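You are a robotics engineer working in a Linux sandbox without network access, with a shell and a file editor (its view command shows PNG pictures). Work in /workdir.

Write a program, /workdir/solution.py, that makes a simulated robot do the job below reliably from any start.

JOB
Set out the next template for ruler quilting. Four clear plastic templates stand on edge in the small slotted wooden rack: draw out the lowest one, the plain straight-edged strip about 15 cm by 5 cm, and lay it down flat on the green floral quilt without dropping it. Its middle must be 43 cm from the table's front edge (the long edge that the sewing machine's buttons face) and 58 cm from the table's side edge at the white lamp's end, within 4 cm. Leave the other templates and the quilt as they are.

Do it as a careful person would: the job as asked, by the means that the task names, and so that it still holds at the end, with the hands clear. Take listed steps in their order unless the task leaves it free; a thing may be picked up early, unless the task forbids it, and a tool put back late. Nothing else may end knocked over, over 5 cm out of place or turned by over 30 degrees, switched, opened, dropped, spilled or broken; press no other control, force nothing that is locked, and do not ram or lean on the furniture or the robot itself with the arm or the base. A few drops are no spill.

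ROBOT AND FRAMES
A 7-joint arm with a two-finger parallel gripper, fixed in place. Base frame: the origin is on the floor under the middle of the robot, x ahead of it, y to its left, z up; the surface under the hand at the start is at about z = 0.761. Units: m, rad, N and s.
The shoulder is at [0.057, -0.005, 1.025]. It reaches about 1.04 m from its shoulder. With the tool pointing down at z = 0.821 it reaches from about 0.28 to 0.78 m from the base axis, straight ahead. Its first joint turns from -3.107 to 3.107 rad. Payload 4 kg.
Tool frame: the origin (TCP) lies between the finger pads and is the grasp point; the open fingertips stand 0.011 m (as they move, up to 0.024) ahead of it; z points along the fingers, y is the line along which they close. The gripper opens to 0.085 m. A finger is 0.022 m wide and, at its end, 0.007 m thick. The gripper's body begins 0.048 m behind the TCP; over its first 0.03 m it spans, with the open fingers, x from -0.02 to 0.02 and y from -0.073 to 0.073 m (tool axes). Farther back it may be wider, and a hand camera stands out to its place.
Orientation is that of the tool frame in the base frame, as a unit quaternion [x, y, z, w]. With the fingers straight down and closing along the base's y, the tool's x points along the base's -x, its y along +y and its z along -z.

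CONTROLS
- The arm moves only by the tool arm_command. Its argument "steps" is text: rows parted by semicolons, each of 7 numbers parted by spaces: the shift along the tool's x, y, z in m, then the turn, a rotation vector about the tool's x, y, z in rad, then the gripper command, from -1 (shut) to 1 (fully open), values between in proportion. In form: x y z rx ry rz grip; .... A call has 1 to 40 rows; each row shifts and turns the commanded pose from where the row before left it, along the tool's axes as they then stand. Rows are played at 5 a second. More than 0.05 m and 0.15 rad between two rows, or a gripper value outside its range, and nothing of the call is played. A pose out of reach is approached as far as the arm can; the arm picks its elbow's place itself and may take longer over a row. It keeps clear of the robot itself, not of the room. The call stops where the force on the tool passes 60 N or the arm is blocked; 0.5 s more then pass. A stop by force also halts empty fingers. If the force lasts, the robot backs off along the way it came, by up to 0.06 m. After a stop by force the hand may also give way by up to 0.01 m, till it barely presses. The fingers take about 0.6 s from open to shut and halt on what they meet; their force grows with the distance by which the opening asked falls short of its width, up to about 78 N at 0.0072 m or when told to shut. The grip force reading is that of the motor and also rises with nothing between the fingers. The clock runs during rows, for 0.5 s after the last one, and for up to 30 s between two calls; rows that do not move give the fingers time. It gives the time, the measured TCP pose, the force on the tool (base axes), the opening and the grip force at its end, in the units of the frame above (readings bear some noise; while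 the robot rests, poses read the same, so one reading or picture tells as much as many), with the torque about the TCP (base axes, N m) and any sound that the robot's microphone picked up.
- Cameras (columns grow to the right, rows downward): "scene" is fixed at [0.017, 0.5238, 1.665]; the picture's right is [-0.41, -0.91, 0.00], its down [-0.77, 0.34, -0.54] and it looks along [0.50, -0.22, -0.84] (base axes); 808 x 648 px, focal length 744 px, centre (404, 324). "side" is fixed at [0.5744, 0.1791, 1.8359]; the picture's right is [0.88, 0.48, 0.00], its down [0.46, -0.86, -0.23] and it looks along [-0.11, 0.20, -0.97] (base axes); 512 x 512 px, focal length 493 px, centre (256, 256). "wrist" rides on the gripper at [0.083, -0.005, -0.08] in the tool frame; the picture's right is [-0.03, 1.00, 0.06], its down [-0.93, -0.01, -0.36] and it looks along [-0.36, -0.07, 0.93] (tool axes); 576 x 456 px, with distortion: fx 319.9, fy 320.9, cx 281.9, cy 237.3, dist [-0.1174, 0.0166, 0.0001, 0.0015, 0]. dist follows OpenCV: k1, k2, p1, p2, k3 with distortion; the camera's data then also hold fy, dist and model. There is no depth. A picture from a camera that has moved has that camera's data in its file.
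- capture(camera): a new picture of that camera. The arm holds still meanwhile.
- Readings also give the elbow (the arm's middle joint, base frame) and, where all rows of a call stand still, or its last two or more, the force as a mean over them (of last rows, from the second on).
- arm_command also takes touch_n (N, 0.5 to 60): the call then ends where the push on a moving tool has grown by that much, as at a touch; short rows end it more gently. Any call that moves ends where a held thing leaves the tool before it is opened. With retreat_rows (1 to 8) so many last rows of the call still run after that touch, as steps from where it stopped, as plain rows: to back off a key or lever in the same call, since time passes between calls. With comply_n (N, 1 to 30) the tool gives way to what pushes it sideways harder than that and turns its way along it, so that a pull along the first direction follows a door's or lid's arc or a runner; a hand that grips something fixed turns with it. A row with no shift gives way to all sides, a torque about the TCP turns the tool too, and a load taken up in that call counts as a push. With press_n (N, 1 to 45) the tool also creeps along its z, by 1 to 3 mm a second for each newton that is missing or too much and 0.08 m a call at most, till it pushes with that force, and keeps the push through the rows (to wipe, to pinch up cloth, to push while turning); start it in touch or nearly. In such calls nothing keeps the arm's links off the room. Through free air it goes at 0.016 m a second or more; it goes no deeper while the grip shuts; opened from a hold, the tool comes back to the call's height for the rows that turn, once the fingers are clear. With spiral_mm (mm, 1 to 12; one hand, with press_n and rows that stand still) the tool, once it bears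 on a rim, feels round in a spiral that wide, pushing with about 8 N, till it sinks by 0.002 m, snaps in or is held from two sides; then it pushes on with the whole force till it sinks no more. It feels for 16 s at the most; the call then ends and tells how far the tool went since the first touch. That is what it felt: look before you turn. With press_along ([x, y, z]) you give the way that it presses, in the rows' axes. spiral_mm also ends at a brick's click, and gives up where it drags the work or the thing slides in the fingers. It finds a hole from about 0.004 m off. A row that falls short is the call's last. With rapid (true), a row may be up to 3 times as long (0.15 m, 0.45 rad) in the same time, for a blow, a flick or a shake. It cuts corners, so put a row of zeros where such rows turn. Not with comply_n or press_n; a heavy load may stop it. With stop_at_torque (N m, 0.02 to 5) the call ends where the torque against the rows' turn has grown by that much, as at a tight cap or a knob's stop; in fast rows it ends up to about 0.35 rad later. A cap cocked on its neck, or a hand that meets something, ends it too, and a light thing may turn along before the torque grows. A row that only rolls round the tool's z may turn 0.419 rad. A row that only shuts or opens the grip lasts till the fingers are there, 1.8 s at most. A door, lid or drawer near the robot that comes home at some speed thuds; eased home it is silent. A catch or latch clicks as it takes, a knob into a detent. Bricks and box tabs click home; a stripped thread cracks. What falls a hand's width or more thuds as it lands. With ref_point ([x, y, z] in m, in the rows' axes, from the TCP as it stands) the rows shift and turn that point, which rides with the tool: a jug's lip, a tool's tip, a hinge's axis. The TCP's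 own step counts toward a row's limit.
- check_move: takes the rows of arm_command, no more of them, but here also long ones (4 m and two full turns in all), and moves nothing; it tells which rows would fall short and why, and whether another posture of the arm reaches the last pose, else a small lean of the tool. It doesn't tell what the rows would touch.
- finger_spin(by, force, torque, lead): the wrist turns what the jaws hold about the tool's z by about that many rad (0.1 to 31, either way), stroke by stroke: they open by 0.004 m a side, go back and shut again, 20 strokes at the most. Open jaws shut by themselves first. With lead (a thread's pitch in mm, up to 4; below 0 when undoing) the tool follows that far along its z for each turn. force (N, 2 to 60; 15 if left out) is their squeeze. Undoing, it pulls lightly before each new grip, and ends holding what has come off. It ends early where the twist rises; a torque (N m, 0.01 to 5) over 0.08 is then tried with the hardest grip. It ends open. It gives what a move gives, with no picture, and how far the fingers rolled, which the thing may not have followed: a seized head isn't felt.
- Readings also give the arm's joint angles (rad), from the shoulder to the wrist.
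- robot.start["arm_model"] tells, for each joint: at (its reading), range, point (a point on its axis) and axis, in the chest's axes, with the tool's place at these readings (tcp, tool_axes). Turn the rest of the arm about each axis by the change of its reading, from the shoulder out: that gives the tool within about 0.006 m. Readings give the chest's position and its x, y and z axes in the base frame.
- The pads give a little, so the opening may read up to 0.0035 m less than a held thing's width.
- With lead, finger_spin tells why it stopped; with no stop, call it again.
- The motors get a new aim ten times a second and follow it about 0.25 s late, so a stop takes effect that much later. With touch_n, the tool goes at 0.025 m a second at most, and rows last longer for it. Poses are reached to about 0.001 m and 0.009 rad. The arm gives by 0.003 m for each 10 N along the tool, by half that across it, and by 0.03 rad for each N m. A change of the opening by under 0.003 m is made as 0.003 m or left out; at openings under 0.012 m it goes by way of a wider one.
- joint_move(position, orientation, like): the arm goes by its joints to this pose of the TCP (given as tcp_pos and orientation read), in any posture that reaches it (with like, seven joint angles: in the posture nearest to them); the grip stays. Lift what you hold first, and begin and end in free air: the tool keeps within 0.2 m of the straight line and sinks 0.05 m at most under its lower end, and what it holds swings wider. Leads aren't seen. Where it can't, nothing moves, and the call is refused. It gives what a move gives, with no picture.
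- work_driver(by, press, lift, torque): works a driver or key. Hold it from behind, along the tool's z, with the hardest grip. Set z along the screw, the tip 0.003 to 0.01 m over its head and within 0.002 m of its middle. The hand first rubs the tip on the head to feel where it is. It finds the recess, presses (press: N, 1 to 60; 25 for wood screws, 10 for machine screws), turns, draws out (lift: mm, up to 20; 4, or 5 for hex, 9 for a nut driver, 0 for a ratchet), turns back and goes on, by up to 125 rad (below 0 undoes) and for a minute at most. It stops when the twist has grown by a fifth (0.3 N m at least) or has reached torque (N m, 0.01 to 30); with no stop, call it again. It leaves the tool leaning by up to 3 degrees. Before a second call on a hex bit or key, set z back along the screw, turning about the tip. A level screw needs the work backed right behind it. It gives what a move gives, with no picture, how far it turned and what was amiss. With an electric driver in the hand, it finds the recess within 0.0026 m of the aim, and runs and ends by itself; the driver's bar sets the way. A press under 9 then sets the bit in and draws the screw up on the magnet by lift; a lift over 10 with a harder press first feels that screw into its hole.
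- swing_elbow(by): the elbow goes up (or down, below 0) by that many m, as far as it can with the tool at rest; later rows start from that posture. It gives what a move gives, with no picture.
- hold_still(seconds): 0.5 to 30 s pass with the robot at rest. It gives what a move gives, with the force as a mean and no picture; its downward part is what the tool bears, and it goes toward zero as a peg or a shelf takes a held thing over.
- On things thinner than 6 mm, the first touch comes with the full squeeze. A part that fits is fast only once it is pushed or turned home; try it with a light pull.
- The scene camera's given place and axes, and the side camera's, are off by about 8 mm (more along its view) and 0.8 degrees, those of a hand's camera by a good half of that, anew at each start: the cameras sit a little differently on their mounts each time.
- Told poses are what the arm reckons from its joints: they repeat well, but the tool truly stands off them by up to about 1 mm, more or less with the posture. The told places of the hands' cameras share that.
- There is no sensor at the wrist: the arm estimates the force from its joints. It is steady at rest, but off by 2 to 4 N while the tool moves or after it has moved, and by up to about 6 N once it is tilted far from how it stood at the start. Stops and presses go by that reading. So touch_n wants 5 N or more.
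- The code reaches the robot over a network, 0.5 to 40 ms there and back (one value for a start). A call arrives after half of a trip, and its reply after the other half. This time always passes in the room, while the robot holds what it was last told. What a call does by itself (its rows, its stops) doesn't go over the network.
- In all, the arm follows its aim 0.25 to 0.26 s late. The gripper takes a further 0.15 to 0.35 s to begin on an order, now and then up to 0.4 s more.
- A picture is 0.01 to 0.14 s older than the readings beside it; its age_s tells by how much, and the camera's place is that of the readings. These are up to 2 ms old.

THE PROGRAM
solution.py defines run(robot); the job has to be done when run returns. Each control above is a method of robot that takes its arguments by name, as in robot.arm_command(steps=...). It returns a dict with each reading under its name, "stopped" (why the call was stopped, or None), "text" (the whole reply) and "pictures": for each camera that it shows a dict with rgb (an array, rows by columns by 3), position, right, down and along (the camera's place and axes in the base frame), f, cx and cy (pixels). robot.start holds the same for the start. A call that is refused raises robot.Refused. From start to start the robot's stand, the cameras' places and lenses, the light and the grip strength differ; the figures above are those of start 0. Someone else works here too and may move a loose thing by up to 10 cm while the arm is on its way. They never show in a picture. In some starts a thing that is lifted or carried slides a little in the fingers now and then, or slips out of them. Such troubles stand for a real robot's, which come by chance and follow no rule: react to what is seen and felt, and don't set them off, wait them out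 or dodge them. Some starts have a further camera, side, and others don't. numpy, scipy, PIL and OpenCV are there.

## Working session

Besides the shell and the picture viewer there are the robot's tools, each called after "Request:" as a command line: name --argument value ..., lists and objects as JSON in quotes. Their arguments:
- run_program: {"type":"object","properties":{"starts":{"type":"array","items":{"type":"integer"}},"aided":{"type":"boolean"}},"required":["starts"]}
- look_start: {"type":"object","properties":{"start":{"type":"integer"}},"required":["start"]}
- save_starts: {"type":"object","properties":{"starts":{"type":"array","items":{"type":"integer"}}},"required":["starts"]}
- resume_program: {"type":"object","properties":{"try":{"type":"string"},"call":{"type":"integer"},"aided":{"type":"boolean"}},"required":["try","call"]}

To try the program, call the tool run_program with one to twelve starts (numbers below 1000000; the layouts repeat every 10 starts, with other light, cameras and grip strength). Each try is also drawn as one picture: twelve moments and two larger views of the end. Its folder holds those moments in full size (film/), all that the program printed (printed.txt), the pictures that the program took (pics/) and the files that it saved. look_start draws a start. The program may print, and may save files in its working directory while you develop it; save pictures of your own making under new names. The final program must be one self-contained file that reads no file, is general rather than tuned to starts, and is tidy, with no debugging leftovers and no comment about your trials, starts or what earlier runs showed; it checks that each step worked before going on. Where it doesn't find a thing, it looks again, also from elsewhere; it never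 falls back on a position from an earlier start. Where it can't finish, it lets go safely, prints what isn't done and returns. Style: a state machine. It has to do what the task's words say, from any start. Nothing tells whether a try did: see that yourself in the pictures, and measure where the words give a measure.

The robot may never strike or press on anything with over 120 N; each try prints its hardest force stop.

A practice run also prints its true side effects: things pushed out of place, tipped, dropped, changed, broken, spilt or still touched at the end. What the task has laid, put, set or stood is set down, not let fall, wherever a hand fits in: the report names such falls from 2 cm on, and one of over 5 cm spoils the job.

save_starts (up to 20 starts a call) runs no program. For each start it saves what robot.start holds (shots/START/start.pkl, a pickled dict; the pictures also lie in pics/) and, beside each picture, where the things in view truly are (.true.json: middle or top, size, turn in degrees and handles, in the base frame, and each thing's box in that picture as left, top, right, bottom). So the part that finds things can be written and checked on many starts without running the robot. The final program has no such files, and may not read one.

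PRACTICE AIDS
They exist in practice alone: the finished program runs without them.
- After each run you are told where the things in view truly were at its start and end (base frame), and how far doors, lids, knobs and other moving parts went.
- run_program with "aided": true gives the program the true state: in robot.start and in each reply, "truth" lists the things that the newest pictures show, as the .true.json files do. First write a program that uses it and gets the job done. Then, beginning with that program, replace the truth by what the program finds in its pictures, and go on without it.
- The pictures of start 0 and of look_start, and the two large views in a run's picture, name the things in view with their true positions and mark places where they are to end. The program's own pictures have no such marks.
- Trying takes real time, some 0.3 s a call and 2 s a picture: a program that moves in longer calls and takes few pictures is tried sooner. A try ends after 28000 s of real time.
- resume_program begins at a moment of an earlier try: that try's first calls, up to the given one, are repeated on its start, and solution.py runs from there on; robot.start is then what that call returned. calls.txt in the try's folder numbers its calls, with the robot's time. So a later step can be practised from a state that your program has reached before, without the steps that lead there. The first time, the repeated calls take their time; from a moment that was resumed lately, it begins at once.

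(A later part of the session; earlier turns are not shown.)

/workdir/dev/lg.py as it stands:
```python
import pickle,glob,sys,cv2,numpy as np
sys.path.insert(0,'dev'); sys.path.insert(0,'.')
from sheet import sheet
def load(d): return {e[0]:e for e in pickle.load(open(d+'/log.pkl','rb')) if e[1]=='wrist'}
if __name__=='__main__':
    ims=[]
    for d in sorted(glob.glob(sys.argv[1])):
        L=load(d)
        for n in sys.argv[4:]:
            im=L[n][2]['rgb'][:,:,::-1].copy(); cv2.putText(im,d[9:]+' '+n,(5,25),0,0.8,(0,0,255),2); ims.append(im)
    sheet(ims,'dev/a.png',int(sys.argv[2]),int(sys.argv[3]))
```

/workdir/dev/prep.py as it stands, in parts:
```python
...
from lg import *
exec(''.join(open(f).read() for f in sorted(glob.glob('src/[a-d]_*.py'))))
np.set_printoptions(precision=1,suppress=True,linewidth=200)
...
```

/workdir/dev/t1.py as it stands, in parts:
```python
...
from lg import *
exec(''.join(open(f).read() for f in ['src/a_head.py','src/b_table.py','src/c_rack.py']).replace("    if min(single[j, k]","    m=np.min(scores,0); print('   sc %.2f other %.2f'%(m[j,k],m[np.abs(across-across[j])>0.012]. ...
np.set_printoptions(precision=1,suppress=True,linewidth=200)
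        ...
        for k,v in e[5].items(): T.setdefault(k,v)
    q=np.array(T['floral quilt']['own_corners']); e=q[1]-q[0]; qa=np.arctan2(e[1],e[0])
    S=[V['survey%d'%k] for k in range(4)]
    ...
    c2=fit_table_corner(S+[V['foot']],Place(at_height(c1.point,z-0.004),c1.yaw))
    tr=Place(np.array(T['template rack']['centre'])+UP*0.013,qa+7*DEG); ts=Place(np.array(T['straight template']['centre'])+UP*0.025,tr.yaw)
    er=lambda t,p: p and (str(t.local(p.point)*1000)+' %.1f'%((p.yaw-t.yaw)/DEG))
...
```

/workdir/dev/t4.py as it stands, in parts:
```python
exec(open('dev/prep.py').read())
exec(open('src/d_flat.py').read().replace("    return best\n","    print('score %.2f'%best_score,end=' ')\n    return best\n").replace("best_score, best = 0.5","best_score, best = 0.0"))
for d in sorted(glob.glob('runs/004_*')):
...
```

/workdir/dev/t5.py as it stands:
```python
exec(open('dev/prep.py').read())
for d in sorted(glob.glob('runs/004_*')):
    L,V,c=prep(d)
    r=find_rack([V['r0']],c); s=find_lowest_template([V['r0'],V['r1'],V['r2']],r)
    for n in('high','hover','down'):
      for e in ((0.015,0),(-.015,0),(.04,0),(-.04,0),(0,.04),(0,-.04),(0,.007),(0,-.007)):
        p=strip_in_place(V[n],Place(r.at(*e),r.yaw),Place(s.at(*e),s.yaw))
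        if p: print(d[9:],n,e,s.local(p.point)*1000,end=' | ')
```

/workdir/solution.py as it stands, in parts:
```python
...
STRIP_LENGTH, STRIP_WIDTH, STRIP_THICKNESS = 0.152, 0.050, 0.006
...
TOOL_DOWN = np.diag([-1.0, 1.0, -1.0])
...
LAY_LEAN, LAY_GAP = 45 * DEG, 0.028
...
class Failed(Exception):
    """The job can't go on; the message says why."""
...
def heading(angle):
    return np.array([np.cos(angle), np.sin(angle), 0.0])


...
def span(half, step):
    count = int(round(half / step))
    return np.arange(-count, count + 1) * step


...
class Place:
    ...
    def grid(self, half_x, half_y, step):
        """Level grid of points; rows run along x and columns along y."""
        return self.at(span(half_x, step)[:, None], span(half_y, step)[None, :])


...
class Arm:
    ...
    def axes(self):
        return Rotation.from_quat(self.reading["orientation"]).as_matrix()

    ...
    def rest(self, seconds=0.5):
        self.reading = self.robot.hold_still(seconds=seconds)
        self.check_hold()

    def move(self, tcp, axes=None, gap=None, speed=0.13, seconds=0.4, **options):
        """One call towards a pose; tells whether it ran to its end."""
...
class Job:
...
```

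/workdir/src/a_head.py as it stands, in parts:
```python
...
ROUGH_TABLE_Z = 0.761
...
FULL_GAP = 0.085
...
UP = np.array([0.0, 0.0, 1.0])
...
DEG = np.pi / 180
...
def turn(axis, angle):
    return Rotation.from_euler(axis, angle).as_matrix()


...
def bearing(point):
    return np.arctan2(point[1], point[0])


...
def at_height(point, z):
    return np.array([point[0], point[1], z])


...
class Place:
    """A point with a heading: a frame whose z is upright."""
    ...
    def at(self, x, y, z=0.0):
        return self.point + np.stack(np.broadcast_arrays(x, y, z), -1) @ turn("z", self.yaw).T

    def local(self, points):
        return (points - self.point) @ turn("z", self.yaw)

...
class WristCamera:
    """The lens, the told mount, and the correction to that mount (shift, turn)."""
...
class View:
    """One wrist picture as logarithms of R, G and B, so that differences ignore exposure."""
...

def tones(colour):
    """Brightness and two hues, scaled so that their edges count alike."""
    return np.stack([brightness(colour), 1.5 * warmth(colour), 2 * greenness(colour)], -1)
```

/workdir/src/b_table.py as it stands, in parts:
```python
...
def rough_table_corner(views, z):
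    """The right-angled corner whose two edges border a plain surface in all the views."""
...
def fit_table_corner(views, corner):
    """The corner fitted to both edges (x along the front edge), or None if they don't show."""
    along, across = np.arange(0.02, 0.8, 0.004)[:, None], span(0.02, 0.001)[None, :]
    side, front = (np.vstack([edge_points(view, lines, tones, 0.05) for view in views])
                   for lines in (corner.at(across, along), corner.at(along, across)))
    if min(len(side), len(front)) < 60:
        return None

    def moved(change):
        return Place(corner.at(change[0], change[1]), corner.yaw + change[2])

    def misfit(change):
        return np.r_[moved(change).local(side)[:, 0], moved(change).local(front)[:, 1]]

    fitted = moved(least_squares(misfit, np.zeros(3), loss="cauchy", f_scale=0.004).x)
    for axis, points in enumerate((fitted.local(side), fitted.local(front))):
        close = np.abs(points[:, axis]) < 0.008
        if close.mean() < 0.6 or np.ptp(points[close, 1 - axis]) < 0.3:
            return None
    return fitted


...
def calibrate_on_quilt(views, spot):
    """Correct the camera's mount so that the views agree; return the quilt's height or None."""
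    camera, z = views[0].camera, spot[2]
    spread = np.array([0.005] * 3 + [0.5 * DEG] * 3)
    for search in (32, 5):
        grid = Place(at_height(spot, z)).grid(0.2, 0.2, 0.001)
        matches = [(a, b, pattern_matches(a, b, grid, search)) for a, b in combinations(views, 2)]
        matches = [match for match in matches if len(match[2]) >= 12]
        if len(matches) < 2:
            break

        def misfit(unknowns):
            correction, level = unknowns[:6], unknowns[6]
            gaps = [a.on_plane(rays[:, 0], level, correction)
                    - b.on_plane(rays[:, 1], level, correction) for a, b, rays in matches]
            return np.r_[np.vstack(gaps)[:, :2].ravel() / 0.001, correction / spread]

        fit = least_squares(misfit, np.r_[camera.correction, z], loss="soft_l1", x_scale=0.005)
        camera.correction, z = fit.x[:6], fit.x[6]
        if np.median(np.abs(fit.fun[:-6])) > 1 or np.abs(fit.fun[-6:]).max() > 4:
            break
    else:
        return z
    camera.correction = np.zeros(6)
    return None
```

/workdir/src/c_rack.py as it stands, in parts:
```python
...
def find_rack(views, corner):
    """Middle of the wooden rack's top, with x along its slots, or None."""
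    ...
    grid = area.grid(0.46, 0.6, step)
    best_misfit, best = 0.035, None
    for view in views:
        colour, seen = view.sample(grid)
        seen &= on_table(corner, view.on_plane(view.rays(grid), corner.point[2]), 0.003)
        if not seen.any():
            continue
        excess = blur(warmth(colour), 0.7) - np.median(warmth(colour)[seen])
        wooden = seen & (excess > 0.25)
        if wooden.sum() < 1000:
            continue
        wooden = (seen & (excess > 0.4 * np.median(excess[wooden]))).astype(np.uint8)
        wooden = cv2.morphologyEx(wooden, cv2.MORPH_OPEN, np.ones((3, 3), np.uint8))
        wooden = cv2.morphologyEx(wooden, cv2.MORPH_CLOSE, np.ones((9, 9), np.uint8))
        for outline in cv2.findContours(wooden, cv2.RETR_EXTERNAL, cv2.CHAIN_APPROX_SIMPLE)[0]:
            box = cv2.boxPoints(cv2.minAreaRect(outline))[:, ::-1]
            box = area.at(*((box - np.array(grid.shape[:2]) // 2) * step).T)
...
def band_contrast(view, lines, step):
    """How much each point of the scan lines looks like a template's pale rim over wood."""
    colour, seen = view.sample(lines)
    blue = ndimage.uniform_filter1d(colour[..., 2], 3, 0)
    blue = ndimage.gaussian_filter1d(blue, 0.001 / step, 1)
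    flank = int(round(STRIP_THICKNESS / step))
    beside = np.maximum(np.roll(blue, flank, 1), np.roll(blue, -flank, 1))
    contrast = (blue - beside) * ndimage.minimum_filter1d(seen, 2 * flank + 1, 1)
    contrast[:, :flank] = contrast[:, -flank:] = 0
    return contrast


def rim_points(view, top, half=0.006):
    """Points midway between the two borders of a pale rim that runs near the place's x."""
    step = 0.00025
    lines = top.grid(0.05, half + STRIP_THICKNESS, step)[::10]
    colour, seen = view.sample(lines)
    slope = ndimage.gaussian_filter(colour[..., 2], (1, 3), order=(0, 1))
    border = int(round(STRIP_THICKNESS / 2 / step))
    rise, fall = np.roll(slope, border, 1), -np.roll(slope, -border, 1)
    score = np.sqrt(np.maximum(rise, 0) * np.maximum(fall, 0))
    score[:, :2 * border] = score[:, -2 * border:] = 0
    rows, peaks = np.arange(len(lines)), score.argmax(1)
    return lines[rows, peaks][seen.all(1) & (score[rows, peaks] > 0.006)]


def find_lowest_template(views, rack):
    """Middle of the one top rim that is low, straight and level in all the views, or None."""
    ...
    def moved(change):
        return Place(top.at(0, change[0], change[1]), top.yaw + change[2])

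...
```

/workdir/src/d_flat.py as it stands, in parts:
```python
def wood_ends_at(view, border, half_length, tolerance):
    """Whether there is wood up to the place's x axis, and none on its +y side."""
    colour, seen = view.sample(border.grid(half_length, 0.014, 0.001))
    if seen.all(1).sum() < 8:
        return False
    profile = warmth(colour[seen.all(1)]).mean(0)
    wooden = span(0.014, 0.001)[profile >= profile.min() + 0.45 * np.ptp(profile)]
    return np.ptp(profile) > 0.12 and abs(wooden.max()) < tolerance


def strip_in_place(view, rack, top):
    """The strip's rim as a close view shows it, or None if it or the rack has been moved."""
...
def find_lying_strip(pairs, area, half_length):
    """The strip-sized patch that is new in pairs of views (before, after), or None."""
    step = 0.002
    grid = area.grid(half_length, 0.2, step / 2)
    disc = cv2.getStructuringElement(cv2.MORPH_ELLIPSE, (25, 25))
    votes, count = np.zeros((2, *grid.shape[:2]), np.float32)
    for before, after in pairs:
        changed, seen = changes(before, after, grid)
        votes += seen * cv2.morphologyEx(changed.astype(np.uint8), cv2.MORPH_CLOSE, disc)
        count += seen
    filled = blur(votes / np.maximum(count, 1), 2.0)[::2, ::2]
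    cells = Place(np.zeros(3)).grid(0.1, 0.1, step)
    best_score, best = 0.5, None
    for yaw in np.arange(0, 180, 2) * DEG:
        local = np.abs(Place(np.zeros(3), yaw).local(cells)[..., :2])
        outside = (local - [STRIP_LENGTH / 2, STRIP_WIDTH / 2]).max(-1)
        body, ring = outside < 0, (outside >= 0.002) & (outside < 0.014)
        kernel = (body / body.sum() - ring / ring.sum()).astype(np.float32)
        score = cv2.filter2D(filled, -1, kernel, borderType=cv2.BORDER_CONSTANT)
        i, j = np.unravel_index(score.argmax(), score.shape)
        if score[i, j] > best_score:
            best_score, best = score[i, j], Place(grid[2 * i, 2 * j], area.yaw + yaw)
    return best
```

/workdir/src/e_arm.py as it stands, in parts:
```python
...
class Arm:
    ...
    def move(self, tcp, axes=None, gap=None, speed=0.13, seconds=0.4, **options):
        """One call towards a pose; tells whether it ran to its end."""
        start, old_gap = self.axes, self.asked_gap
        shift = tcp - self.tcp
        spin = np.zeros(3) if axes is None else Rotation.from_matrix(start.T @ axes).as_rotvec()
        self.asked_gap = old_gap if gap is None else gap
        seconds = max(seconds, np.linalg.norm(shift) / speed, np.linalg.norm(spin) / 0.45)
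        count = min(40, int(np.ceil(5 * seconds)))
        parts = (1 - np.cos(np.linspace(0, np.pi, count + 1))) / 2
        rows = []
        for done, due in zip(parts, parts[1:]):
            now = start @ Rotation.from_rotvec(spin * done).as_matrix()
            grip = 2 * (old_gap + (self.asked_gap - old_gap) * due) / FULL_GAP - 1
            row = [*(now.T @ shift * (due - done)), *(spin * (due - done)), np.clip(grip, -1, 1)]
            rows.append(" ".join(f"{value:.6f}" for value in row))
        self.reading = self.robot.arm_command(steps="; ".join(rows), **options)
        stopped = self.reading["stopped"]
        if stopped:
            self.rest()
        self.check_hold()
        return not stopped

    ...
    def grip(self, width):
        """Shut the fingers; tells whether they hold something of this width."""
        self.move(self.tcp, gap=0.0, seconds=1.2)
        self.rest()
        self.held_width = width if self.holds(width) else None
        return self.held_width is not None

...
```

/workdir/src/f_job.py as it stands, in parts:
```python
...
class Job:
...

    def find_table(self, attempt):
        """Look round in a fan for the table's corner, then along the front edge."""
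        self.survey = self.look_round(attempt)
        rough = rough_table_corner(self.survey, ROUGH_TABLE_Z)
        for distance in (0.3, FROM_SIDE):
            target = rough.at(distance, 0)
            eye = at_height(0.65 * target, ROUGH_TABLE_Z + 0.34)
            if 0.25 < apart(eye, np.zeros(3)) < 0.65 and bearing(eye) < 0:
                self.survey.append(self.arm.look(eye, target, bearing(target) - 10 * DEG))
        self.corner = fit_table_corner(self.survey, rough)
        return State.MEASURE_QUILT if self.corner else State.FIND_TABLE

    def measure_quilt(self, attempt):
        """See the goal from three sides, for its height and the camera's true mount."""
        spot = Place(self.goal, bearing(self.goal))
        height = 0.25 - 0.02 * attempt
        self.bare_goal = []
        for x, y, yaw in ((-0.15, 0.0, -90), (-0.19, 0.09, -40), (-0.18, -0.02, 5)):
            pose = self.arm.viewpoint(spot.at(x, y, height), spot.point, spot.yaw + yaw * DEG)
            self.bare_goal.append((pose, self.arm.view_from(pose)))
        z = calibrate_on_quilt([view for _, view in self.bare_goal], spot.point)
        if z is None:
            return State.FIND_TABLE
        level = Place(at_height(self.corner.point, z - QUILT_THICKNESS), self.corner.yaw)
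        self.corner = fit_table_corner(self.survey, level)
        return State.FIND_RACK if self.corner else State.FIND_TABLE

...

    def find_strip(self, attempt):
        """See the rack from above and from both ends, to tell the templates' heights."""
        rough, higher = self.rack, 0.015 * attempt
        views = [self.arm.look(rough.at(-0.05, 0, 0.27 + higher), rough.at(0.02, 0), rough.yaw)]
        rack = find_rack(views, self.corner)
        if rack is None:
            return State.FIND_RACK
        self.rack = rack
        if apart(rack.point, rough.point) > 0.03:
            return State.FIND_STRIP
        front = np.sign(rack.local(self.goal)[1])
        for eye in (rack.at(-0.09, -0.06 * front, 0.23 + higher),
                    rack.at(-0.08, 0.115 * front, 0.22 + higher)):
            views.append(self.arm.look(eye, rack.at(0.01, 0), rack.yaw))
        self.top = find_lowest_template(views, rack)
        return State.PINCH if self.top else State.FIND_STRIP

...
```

View /workdir/dev/a.png

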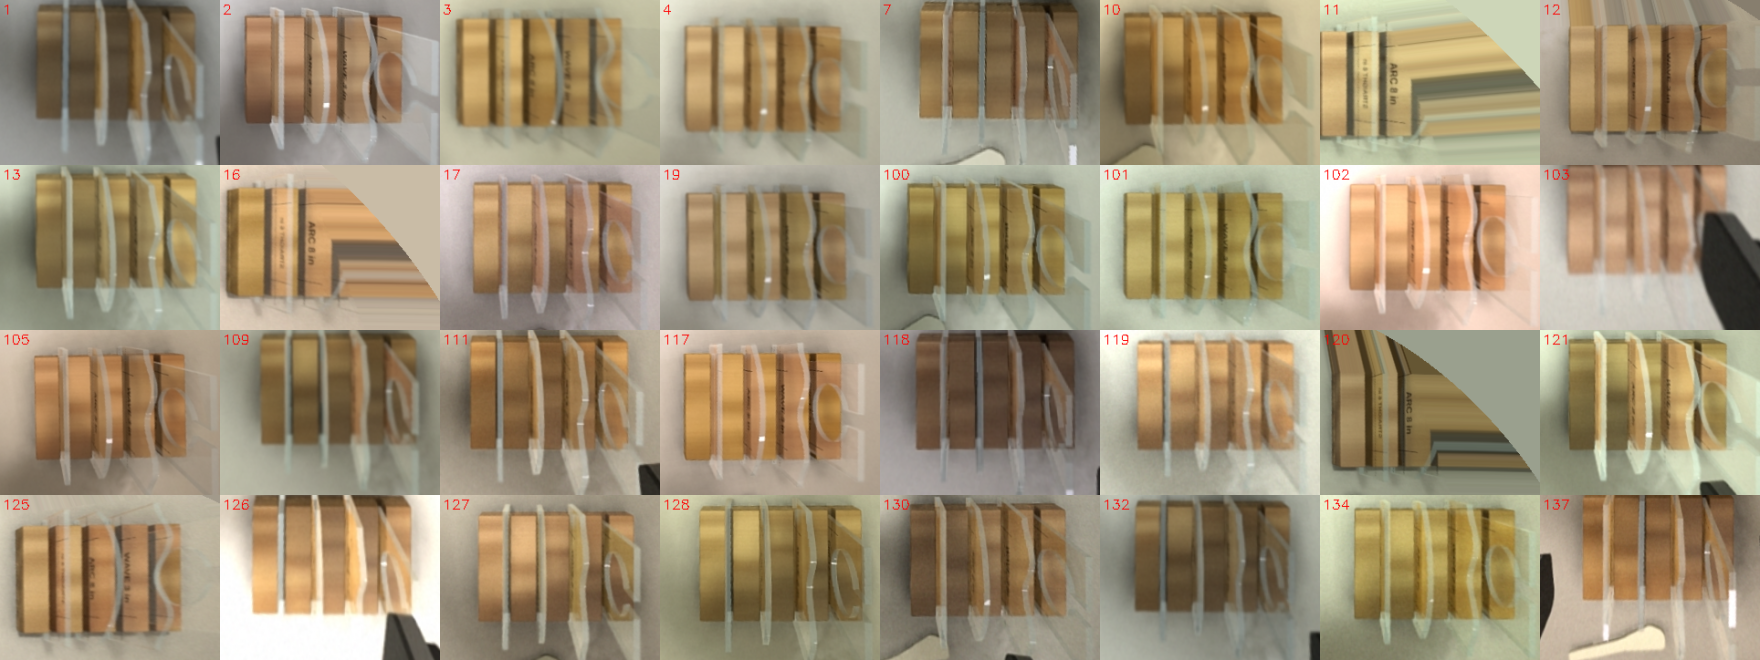

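```bash
cd /workdir; python3 - <<'E'
def sub(f,*pairs):
    s=open(f).read()
    for a,b in pairs:
        assert a in s,a
        s=s.replace(a,b)
    open(f,'w').write(s)
sub('src/a_head.py',("def tones(colour):",'''def paleness(colour):
    """High on a template's grey rim and low on wood, whichever of them is lit better."""
    return colour[..., 2] - 0.85 * colour[..., 0]


def tones(colour):'''))
sub('src/c_rack.py',("""    blue = ndimage.uniform_filter1d(colour[..., 2], 3, 0)
    blue = ndimage.gaussian_filter1d(blue, 0.001 / step, 1)""","""    pale = ndimage.uniform_filter1d(paleness(colour), 3, 0)
    pale = ndimage.gaussian_filter1d(pale, 0.001 / step, 1)"""),("np.roll(blue, flank, 1), np.roll(blue,","np.roll(pale, flank, 1), np.roll(pale,"),("(blue - beside)","(pale - beside)"),
 ("gaussian_filter(colour[..., 2],","gaussian_filter(paleness(colour),"),("excess > 0.25","excess > 0.2"))
sub('src/e_arm.py',("""        rows = []
        for done, due in zip(parts, parts[1:]):""","""        grips = np.clip(2 * np.linspace(old_gap, self.asked_gap, count + 1) / FULL_GAP - 1, -1, 1)
        rows = []
        for done, due, grip in zip(parts, parts[1:], grips[1:]):"""),("""            grip = 2 * (old_gap + (self.asked_gap - old_gap) * due) / FULL_GAP - 1
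""",""),("np.clip(grip, -1, 1)]","grip]"),("gap=0.0, seconds=1.2","gap=0.0, seconds=0.2"))
E
cat > dev/sub.py <<'E'
def sub(f,*pairs):
    s=open(f).read()
    for a,b in pairs:
        assert a in s,a
        s=s.replace(a,b)
    open(f,'w').write(s)
E
cat > dev/h.py <<'E'
# offline harness: replays perception on the pictures of traced runs. usage: h.py 'runs/005_*' ...
import sys,time,json; sys.path.insert(0,'dev')
from lg import *
src=''.join(open(f).read() for f in sorted(glob.glob('src/[a-d]_*.py')))
src=src.replace("    if min(single[j, k]","    m=np.min(scores,0); print('rim %.2f/%.2f'%(m[j,k],m[np.abs(across-across[j])>0.012].max()),end=' ')\n    if min(single[j, k]").replace("    return moved(fit.x) if","    print('res %.2f'%(1000*np.percentile(np.abs(fit.fun), 80)),min(map(len,rays)),end=' ')\n    return moved(fit.x) if")
src=src.replace("area.yaw + yaw)\n","area.yaw + yaw)\n    print('flat %.2f'%best_score,end=' ')\n").replace("        if close.mean()","        print('e%.2f'%close.mean(),end=' ')\n        if close.mean()")
src=src.replace("        camera.correction, z = fit.x[:6]","        search>9 or print('cal',min(len(m[2]) for m in matches),'%.2f %.1f'%(np.median(np.abs(fit.fun[:-6])),np.abs(fit.fun[-6:]).max()),end=' ')\n        camera.correction, z = fit.x[:6]")
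exec(src)
np.set_printoptions(precision=1,suppress=True,linewidth=200)
def truth(n):
    T={t['name']:t for f in glob.glob(f'shots/{n%10}/pics/*.true.json') for t in json.load(open(f))['things']}
    q=np.array(T['floral quilt']['own_corners']); qa=bearing(q[1]-q[0])
    return q[0]+turn('z',qa+0.0158)@np.array([0.129,0.1,0]), Place(np.array(T['straight template']['centre'])+UP*.025,qa+7*DEG)
def views(d):
    D=pickle.load(open(d+'/log2.pkl','rb')); e=D['log'][0]; cam=WristCamera(e[1],e[2],e[3]); V={}
    for e in D['log']: V.setdefault(e[0],[]).append(View(cam,e[1],e[4]))
    return D,V,cam
if __name__=='__main__':
  for d in sorted(sum((glob.glob(a) for a in sys.argv[1:]),[])):
    n=int(d.split('start')[1]); goal,ts=truth(n); D,V,cam=views(d); print(n,end=': ')
    try:
        S=V['find_table'][:6]; c=fit_table_corner(S,rough_table_corner(S[:4],ROUGH_TABLE_Z))
        z=calibrate_on_quilt(V['measure_quilt'][:3],c.at(.58,.43,.004)); c=fit_table_corner(S,Place(at_height(c.point,z-.004),c.yaw))
        assert find_rack(S,c)
        r=find_rack(V['find_strip'][:1],c); s=find_lowest_template(V['find_strip'][:3],r)
        print('goal',(c.at(.58,.43,.003)-goal)*1000,'top',ts.local(s.point)*1000,'%.1f'%((s.yaw-ts.yaw)/DEG),[p and round(float(ts.local(p.point)[1]*1000),1) for p in (strip_in_place(v,r,s) for v in V.get('pinch',[]))],end=' ')
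        if 'check' in V: find_lying_strip([(V['measure_quilt'][-1],V['check'][-1])],Place(c.at(.58,.43,.007)),.2)
    except Exception as e: print('FAIL',repr(e),end='')
    print()
E
python3 dev/h.py 'runs/005_*'; python3 dev/t1.py | sed 's/start\([0-9]*\).*strip/\1/'; python3 dev/t5.py
```

```text
20: e0.91 e0.94 cal 177 0.10 1.2 e0.91 e0.99 rim 0.19/0.00 res 0.20 41 goal [ 0.4 -0.7 -0.2] top [-2.7 -0.4 -0.5] -0.4 [-0.1, -0.4, -0.4] flat 0.83 
21: e0.99 e0.97 cal 185 0.13 0.7 e0.99 e0.95 rim 0.19/0.02 res 0.26 41 goal [ 0.4 -0.  -0.6] top [-1.  -0.3  0. ] -0.2 [-0.0, -0.3, -0.5] flat 0.89 
22: e1.00 e1.00 cal 146 0.09 1.0 e1.00 e0.85 rim 0.16/0.02 res 0.17 41 goal [-1.5 -0.7  0.1] top [-0.5 -1.5  0.1] -0.2 [] 
23: e1.00 e0.99 cal 162 0.09 0.4 e1.00 e0.97 rim 0.19/0.01 res 0.19 41 goal [ 0.1 -0.1 -1.4] top [-1.6  0.4 -0.4] 0.0 [0.4, -0.1, 0.2] flat 0.86 
24: e1.00 e0.98 cal 245 0.19 0.6 e1.00 e0.99 rim 0.20/0.01 res 0.12 41 goal [-2.5  1.8  1.2] top [-1.  -0.9  1.5] 0.3 [-0.1, 0.6, 1.1] flat 0.76 
25: e1.00 e1.00 cal 218 0.07 1.1 e1.00 e0.96 rim 0.20/0.01 res 0.11 39 goal [-0.9 -0.2 -1.7] top [-0.7 -0.1  0.2] -0.0 [0.9, 0.9, 0.9] flat 0.88 
   sc 0.17 other 0.01 res 0.26 [41, 34, 41] 0 [ 1.4 -0.7  1.1] 0.2 33:0.7 16:0.6 6:0.6
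   sc 0.19 other 0.01 res 0.17 [41, 41, 41] 11 [-0.8  0.8 -0.7] 0.1 35:0.6 17:0.5 8:0.5
   sc 0.20 other 0.01 res 0.31 [40, 41, 38] 18 [ 0.7 -0.5 -0.1] 0.5 31:0.7 15:0.2 5:0.4
   sc 0.19 other 0.01 res 0.15 [41, 41, 41] 2 [ 0.1 -0.2  0. ] 0.6 31:-0.9 15:-0.3 6:-0.1
   sc 0.20 other 0.02 res 0.31 [41, 41, 41] 3 [ 0.2 -1.1  0.4] 0.1 32:0.4 16:0.6 8:0.8
   sc 0.18 other 0.02 res 0.26 [41, 40, 38] 4 [ 0.7  1.  -0.2] -0.2 32:0.4 16:0.1 7:0.1
   sc 0.20 other 0.01 res 0.16 [41, 41, 41] 5 [-0.8  1.4 -0.2] -0.1 35:1.4 18:1.5 10:1.2
   sc 0.19 other 0.02 res 0.19 [41, 41, 40] 6 [-0.   0.6  0.2] 0.1 34:0.6 17:0.8 8:0.8
   sc 0.19 other 0.02 res 0.14 [41, 41, 39] 7 [ 1.  -0.5 -0.5] -0.3 32:-0.2 15:-0.1 6:-0.3
   sc 0.20 other 0.03 res 0.12 [41, 41, 40] 9 [ 0.   1.6 -0.8] -0.2 33:0.7 17:0.9 8:1.1
start18 high (0.04, 0) [40.   1.2  0. ] | start7 high (0.04, 0) [40.   0.3  0. ] | start9 high (0.04, 0) [40. -1.  0.] | 
```

```bash
cd /workdir; python3 - <<'E'
exec(open('dev/sub.py').read())
sub('src/c_rack.py',("lines = top.grid(0.05, half + STRIP_THICKNESS, step)[::10]","lines = top.at(np.arange(-0.06, 0.045, 0.0025)[:, None], span(half + STRIP_THICKNESS, step))"))
sub('src/d_flat.py',("np.ptp(profile) > 0.12","np.ptp(profile) > 0.15"))
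E
cat > dev/inject.py <<'E'


# ---- development fault injection
_TOPS=np.array([[.292,.483],[.409,.343],[.377,.357],[.347,.44],[.341,.384],[.373,.319],[.333,.455],[.36,.344],[.34,.378],[.407,.317]])
_Z=np.array([.819,.824,.822,.819,.810,.813,.808,.827,.820,.810])
def _plan(j):
    if not hasattr(j,'plan'): j.plan=PLAN.get(int(np.linalg.norm(np.c_[_TOPS,_Z]-j.top.point,axis=1).argmin()),('none',0)); print('inject',j.plan)
    return j.plan
def _drop(a):
    w=a.held_width; a.held_width=None
    a.move(a.tcp,gap=w+0.008,seconds=0.2); a.rest(1.0); a.move(a.tcp,gap=0,seconds=0.2); a.held_width=w; a.rest()
_lay,_draw,_pinch=Job.lay,Job.draw,Job.pinch
def lay(j,k):
    kind,x=_plan(j); a=j.arm
    if k==0 and kind=='drop':
        yaw=bearing(j.goal)+45*DEG; ax=turn("z", yaw) @ turn("y", -LAY_LEAN) @ turn("z", -90 * DEG) @ TOOL_DOWN
        w=Rotation.from_matrix(a.axes.T@ax).as_rotvec()
        a.move(a.tcp+x*(j.goal+0.07*UP-a.tcp),a.axes@Rotation.from_rotvec(w*min(x,0.5)).as_matrix(),speed=0.08); _drop(a)
    if k==0 and kind=='fail':
        a.move(a.tcp+x*(j.goal+0.09*UP-a.tcp)); raise Failed('injected')
    if k==0 and kind=='off':
        c=j.corner; j.corner=Place(c.at(*x),c.yaw)
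        try: return _lay(j,k)
        finally: j.corner=c
    return _lay(j,k)
def draw(j,k):
    kind,x=_plan(j); a=j.arm
    if k==0 and kind=='early':
        a.move(a.tcp+x[1]*UP,speed=0.02); a.move(a.tcp-x[0]*heading(j.rack.yaw+90*DEG),speed=0.05); _drop(a)
    return _draw(j,k)
def pinch(j,k):
    kind,x=_plan(j)
    if k==0 and kind=='moved':
        j.rack=Place(j.rack.at(*x),j.rack.yaw); j.top=Place(j.top.at(*x),j.top.yaw)
    if k==0 and kind=='slid':
        g=j.arm.grip
        def grip(w):
            a=j.arm; ax=a.axes; a.move(a.tcp+x[0]*UP,ax@turn('y',x[1]*DEG)); r=g(w); del a.grip; a.move(a.tcp+0.02*UP,ax,speed=0.02); return r
        j.arm.grip=grip
    return _pinch(j,k)
Job.lay,Job.draw,Job.pinch=lay,draw,pinch
E
cat src/*.py dev/trace.py dev/inject.py > solution.py; echo "PLAN={0:('drop',0.3),1:('drop',0.1),2:('drop',0.9),9:('off',(0.03,0.04)),4:('early',(0.03,0.033)),5:('moved',(0.0,0.04))}" >> solution.py
```

```text
(no output)
```

Request:
run_program --starts '[30,31,32,39,34,35]'

```text
start 30: the program ran to its end; ended at 149 s after 99 calls; force stops 0; side effects: none; picture: runs/008_start30/film.png
truly, at the start (base frame, m): straight template middle [0.292, 0.483, 0.794], turned -174.0 degrees; floral quilt middle [0.926, 0.461, 0.763], its own corners [[0.637, 0.182, 0.764], [1.205, 0.173, 0.764], [1.215, 0.74, 0.764], [0.647, 0.75, 0.764]], 100% lying open; marker cap middle [0.54, 0.158, 0.765], turned 14.0 degrees; fabric marker middle [0.526, 0.212, 0.766], turned 14.0 degrees; square ruler middle [0.349, 0.21, 0.762], turned 21.0 degrees
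truly, at the end (base frame, m): straight template middle [0.763, 0.281, 0.768], turned -177.0 degrees; floral quilt middle [0.926, 0.461, 0.763], its own corners [[0.637, 0.182, 0.764], [1.205, 0.173, 0.764], [1.215, 0.74, 0.764], [0.647, 0.75, 0.764]], 100% lying open; fabric marker middle [0.526, 0.212, 0.766], turned 14.0 degrees; marker cap middle [0.54, 0.158, 0.765], turned 14.0 degrees; tension dial middle [0.98, 0.43, 0.949], turned to 0.0 degrees (shut -40.0, open 40.0); start-stop button middle [0.974, 0.436, 0.881], slid to -0.0 (shut 0.0, open 0.003); presser foot lever middle [0.916, 0.514, 0.881], turned to -0.0 degrees (shut 0.0, open 50.0); seam creaser middle [0.437, 0.446, 0.763], turned 117.0 degrees; square ruler middle [0.349, 0.21, 0.762], turned 21.0 degrees; needle bar middle [0.967, 0.474, 0.824], slid to -0.0 (shut -0.001, open 0.033); ruler foot middle [0.966, 0.488, 0.819], slid to -0.0 (shut 0.0, open 0.011); curl template middle [0.97, 0.49, 0.768], turned 130.0 degrees
truly, parts that move: tension dial turns from -40 (shut) to 40 (open) degrees: 0 at the start, 0 to 0 on the way, 0 at the end; start-stop button slides from 0 (shut) to 3 (open) mm: -0 at the start, -0 to -0 on the way, -0 at the end; presser foot lever turns from 0 (shut) to 50 (open) degrees: -0 at the start, -0 to -0 on the way, -0 at the end; needle bar slides from -1 (shut) to 33 (open) mm: -0 at the start, -0 to -0 on the way, -0 at the end; ruler foot slides from 0 (shut) to 11 (open) mm: -0 at the start, -0 to -0 on the way, -0 at the end
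inject ('drop', 0.3)
The template slipped out of the fingers.
Done: the template lies flat on the quilt, 42.8 cm from the front edge and 58.0 cm from the side edge.

start 31: the program ran to its end; ended at 112 s after 91 calls; force stops 0; side effects: straight template lies mostly off the cloth; picture: runs/008_start31/film.png
truly, at the start (base frame, m): straight template middle [0.409, 0.343, 0.799], turned 174.0 degrees; floral quilt middle [1.024, 0.19, 0.768], its own corners [[0.683, -0.023, 0.769], [1.237, -0.15, 0.769], [1.364, 0.403, 0.769], [0.811, 0.53, 0.769]], 100% lying open; circle template middle [0.421, 0.462, 0.829], turned -6.0 degrees; wave template middle [0.417, 0.422, 0.818], turned -6.0 degrees; arc template middle [0.413, 0.382, 0.811], turned -6.0 degrees; template rack middle [0.415, 0.402, 0.779], turned -6.0 degrees
truly, at the end (base frame, m): straight template middle [0.445, 0.24, 0.791], turned 171.0 degrees; floral quilt middle [1.024, 0.19, 0.768], its own corners [[0.683, -0.023, 0.769], [1.237, -0.15, 0.769], [1.364, 0.403, 0.769], [0.811, 0.53, 0.769]], 100% lying open; arc template middle [0.413, 0.383, 0.811], turned -6.0 degrees; wave template middle [0.416, 0.422, 0.818], turned -6.0 degrees; circle template middle [0.421, 0.462, 0.829], turned -6.0 degrees; template rack middle [0.415, 0.402, 0.779], turned -6.0 degrees; seam creaser middle [0.635, 0.296, 0.768], turned 41.0 degrees; square ruler middle [0.428, 0.003, 0.767], turned -39.0 degrees; fabric marker middle [0.581, 0.029, 0.771], turned 2.0 degrees
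truly, parts that move: tension dial turns from -40 (shut) to 40 (open) degrees: 0 at the start, 0 to 0 on the way, 0 at the end; start-stop button slides from 0 (shut) to 3 (open) mm: -0 at the start, -0 to -0 on the way, -0 at the end; presser foot lever turns from 0 (shut) to 50 (open) degrees: -0 at the start, -0 to -0 on the way, -0 at the end; needle bar slides from -1 (shut) to 33 (open) mm: -0 at the start, -0 to -0 on the way, -0 at the end; ruler foot slides from 0 (shut) to 11 (open) mm: -0 at the start, -0 to -0 on the way, -0 at the end; thread take-up slides from -2 (shut) to 36 (open) mm: -0 at the start, -0 to -0 on the way, -0 at the end; needle button slides from 0 (shut) to 3 (open) mm: -0 at the start, -0 to -0 on the way, -0 at the end; daylight lamp button slides from 0 (shut) to 3 (open) mm: -0 at the start, -0 to -0 on the way, -0 at the end
inject ('drop', 0.1)
The template slipped out of the fingers.
Not done: the template is not set out. Could not pick up the lying template: the arm can't get to the pose that it needs.

start 32: the program ran to its end; ended at 146 s after 99 calls; force stops 0; side effects: none; picture: runs/008_start32/film.png
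truly, at the start (base frame, m): straight template middle [0.377, 0.357, 0.797], turned 178.0 degrees; floral quilt middle [1.001, 0.245, 0.766], its own corners [[0.675, 0.01, 0.767], [1.236, -0.08, 0.767], [1.326, 0.48, 0.767], [0.766, 0.571, 0.767]], 100% lying open; square ruler middle [0.417, 0.029, 0.765], turned 59.0 degrees; marker cap middle [0.575, 0.0, 0.768], turned 6.0 degrees; fabric marker middle [0.569, 0.055, 0.769], turned 6.0 degrees
truly, at the end (base frame, m): straight template middle [0.812, 0.089, 0.771], turned 171.0 degrees; floral quilt middle [1.001, 0.245, 0.766], its own corners [[0.675, 0.01, 0.767], [1.236, -0.08, 0.767], [1.326, 0.48, 0.767], [0.766, 0.571, 0.767]], 100% lying open; fabric marker middle [0.569, 0.055, 0.769], turned 6.0 degrees; marker cap middle [0.575, 0.0, 0.768], turned 6.0 degrees; seam creaser middle [0.601, 0.265, 0.766], turned 91.0 degrees; tension dial middle [1.049, 0.206, 0.952], turned to 0.0 degrees (shut -40.0, open 40.0); start-stop button middle [1.045, 0.214, 0.884], slid to -0.0 (shut 0.0, open 0.003); presser foot lever middle [0.999, 0.298, 0.884], turned to -0.0 degrees (shut 0.0, open 50.0); square ruler middle [0.417, 0.029, 0.765], turned 59.0 degrees; needle bar middle [1.043, 0.252, 0.827], slid to -0.0 (shut -0.001, open 0.033); ruler foot middle [1.044, 0.266, 0.822], slid to -0.0 (shut 0.0, open 0.011); curl template middle [1.048, 0.267, 0.771], turned 122.0 degrees
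truly, parts that move: tension dial turns from -40 (shut) to 40 (open) degrees: 0 at the start, 0 to 0 on the way, 0 at the end; start-stop button slides from 0 (shut) to 3 (open) mm: -0 at the start, -0 to -0 on the way, -0 at the end; presser foot lever turns from 0 (shut) to 50 (open) degrees: -0 at the start, -0 to -0 on the way, -0 at the end; needle bar slides from -1 (shut) to 33 (open) mm: -0 at the start, -0 to -0 on the way, -0 at the end; ruler foot slides from 0 (shut) to 11 (open) mm: -0 at the start, -0 to -0 on the way, -0 at the end; needle button slides from 0 (shut) to 3 (open) mm: -0 at the start, -0 to -0 on the way, -0 at the end; daylight lamp button slides from 0 (shut) to 3 (open) mm: -0 at the start, -0 to -0 on the way, -0 at the end
inject ('drop', 0.9)
The template slipped out of the fingers.
Done: the template lies flat on the quilt, 43.0 cm from the front edge and 58.0 cm from the side edge.

start 39: the program ran to its end; ended at 139 s after 85 calls; force stops 0; side effects: none; picture: runs/008_start39/film.png
truly, at the start (base frame, m): straight template middle [0.407, 0.317, 0.785], turned 177.0 degrees; floral quilt middle [1.03, 0.2, 0.755], its own corners [[0.702, -0.032, 0.756], [1.262, -0.128, 0.756], [1.358, 0.432, 0.756], [0.798, 0.528, 0.756]], 100% lying open; square ruler middle [0.415, 0.031, 0.754], turned -15.0 degrees; marker cap middle [0.603, -0.041, 0.757], turned 5.0 degrees
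truly, at the end (base frame, m): straight template middle [0.843, 0.049, 0.759], turned 170.0 degrees; floral quilt middle [1.03, 0.2, 0.755], its own corners [[0.703, -0.033, 0.756], [1.262, -0.128, 0.756], [1.357, 0.432, 0.756], [0.797, 0.527, 0.756]], 100% lying open; fabric marker middle [0.597, 0.014, 0.757], turned 5.0 degrees; marker cap middle [0.603, -0.041, 0.757], turned 5.0 degrees; seam creaser middle [0.609, 0.214, 0.755], turned -101.0 degrees; tension dial middle [1.078, 0.16, 0.94], turned to 0.0 degrees (shut -40.0, open 40.0); start-stop button middle [1.074, 0.168, 0.872], slid to -0.0 (shut 0.0, open 0.003); presser foot lever middle [1.028, 0.253, 0.872], turned to -0.0 degrees (shut 0.0, open 50.0); needle bar middle [1.073, 0.206, 0.816], slid to -0.0 (shut -0.001, open 0.033); square ruler middle [0.415, 0.031, 0.754], turned -15.0 degrees; ruler foot middle [1.073, 0.22, 0.811], slid to -0.0 (shut 0.0, open 0.011); curl template middle [1.078, 0.221, 0.759], turned 121.0 degrees
truly, parts that move: tension dial turns from -40 (shut) to 40 (open) degrees: 0 at the start, 0 to 0 on the way, 0 at the end; start-stop button slides from 0 (shut) to 3 (open) mm: -0 at the start, -0 to -0 on the way, -0 at the end; presser foot lever turns from 0 (shut) to 50 (open) degrees: -0 at the start, -0 to -0 on the way, -0 at the end; ruler foot slides from 0 (shut) to 11 (open) mm: -0 at the start, -0 to -0 on the way, -0 at the end; needle bar slides from -1 (shut) to 33 (open) mm: -0 at the start, -0 to -0 on the way, -0 at the end; needle button slides from 0 (shut) to 3 (open) mm: -0 at the start, -0 to -0 on the way, -0 at the end
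inject ('off', (0.03, 0.04))
Done: the template lies flat on the quilt, 43.2 cm from the front edge and 58.0 cm from the side edge.

start 34: the program ran to its end; ended at 102 s after 77 calls; force stops 0; side effects: none; picture: runs/008_start34/film.png
truly, at the start (base frame, m): straight template middle [0.341, 0.384, 0.785], turned -179.0 degrees; floral quilt middle [0.97, 0.307, 0.755], its own corners [[0.658, 0.054, 0.756], [1.223, -0.005, 0.756], [1.282, 0.56, 0.756], [0.717, 0.619, 0.756]], 100% lying open; fabric marker middle [0.549, 0.093, 0.757], turned 9.0 degrees; marker cap middle [0.559, 0.039, 0.757], turned 9.0 degrees; square ruler middle [0.351, 0.02, 0.754], turned 3.0 degrees; seam creaser middle [0.499, 0.322, 0.755], turned -97.0 degrees
truly, at the end (base frame, m): straight template middle [0.802, 0.151, 0.759], turned 145.0 degrees; floral quilt middle [0.97, 0.307, 0.755], its own corners [[0.658, 0.054, 0.756], [1.223, -0.005, 0.756], [1.282, 0.56, 0.756], [0.717, 0.619, 0.756]], 100% lying open; fabric marker middle [0.549, 0.093, 0.757], turned 9.0 degrees; marker cap middle [0.559, 0.039, 0.757], turned 9.0 degrees; tension dial middle [1.021, 0.27, 0.94], turned to 0.0 degrees (shut -40.0, open 40.0); start-stop button middle [1.016, 0.278, 0.872], slid to -0.0 (shut 0.0, open 0.003); presser foot lever middle [0.965, 0.36, 0.872], turned to -0.0 degrees (shut 0.0, open 50.0); seam creaser middle [0.499, 0.322, 0.755], turned -97.0 degrees; needle bar middle [1.012, 0.316, 0.816], slid to -0.0 (shut -0.001, open 0.033); ruler foot middle [1.012, 0.33, 0.811], slid to -0.0 (shut 0.0, open 0.011); curl template middle [1.016, 0.331, 0.759], turned 125.0 degrees; square ruler middle [0.351, 0.02, 0.754], turned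 3.0 degrees
truly, parts that move: tension dial turns from -40 (shut) to 40 (open) degrees: 0 at the start, 0 to 0 on the way, 0 at the end; start-stop button slides from 0 (shut) to 3 (open) mm: -0 at the start, -0 to -0 on the way, -0 at the end; presser foot lever turns from 0 (shut) to 50 (open) degrees: -0 at the start, -0 to -0 on the way, -0 at the end; needle bar slides from -1 (shut) to 33 (open) mm: -0 at the start, -0 to -0 on the way, -0 at the end; ruler foot slides from 0 (shut) to 11 (open) mm: -0 at the start, -0 to -0 on the way, -0 at the end; thread take-up slides from -2 (shut) to 36 (open) mm: -0 at the start, -0 to -0 on the way, -0 at the end; needle button slides from 0 (shut) to 3 (open) mm: -0 at the start, -0 to -0 on the way, -0 at the end; daylight lamp button slides from 0 (shut) to 3 (open) mm: -0 at the start, -0 to -0 on the way, -0 at the end
inject ('early', (0.03, 0.033))
Done: the template lies flat on the quilt, 43.8 cm from the front edge and 59.0 cm from the side edge.

start 35: the program ran to its end; ended at 119 s after 85 calls; force stops 0; side effects: none; picture: runs/008_start35/film.png
truly, at the start (base frame, m): straight template middle [0.373, 0.319, 0.788], turned 173.0 degrees; floral quilt middle [0.986, 0.16, 0.758], its own corners [[0.643, -0.049, 0.759], [1.196, -0.183, 0.759], [1.329, 0.369, 0.759], [0.777, 0.503, 0.759]], 100% lying open; marker cap middle [0.543, -0.052, 0.76], turned 1.0 degrees; fabric marker middle [0.541, 0.004, 0.76], turned 1.0 degrees; square ruler middle [0.37, 0.025, 0.757], turned 29.0 degrees; seam creaser middle [0.585, 0.284, 0.758], turned 87.0 degrees
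truly, at the end (base frame, m): straight template middle [0.789, 0.018, 0.762], turned 137.0 degrees; floral quilt middle [0.986, 0.16, 0.758], its own corners [[0.643, -0.049, 0.759], [1.196, -0.183, 0.759], [1.329, 0.369, 0.759], [0.777, 0.503, 0.759]], 100% lying open; fabric marker middle [0.541, 0.004, 0.76], turned 1.0 degrees; marker cap middle [0.543, -0.052, 0.76], turned 1.0 degrees; tension dial middle [1.032, 0.117, 0.943], turned to 0.0 degrees (shut -40.0, open 40.0); start-stop button middle [1.028, 0.125, 0.875], slid to -0.0 (shut 0.0, open 0.003); presser foot lever middle [0.988, 0.213, 0.875], turned to -0.0 degrees (shut 0.0, open 50.0); seam creaser middle [0.585, 0.284, 0.758], turned 87.0 degrees; thread take-up middle [1.056, 0.115, 0.936], slid to -0.0 (shut -0.002, open 0.036); needle bar middle [1.029, 0.163, 0.819], slid to -0.0 (shut -0.001, open 0.033); square ruler middle [0.37, 0.025, 0.757], turned 29.0 degrees; ruler foot middle [1.031, 0.177, 0.814], slid to -0.0 (shut 0.0, open 0.011); curl template middle [1.035, 0.178, 0.762], turned 117.0 degrees
truly, parts that move: tension dial turns from -40 (shut) to 40 (open) degrees: 0 at the start, 0 to 0 on the way, 0 at the end; start-stop button slides from 0 (shut) to 3 (open) mm: -0 at the start, -0 to -0 on the way, -0 at the end; presser foot lever turns from 0 (shut) to 50 (open) degrees: -0 at the start, -0 to -0 on the way, -0 at the end; thread take-up slides from -2 (shut) to 36 (open) mm: -0 at the start, -0 to -0 on the way, -0 at the end; needle bar slides from -1 (shut) to 33 (open) mm: -0 at the start, -0 to -0 on the way, -0 at the end; ruler foot slides from 0 (shut) to 11 (open) mm: -0 at the start, -0 to -0 on the way, -0 at the end; daylight lamp button slides from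 0 (shut) to 3 (open) mm: -0 at the start, -0 to -0 on the way, -0 at the end
inject ('moved', (0.0, 0.04))
Done: the template lies flat on the quilt, 42.8 cm from the front edge and 57.8 cm from the side edge.
```

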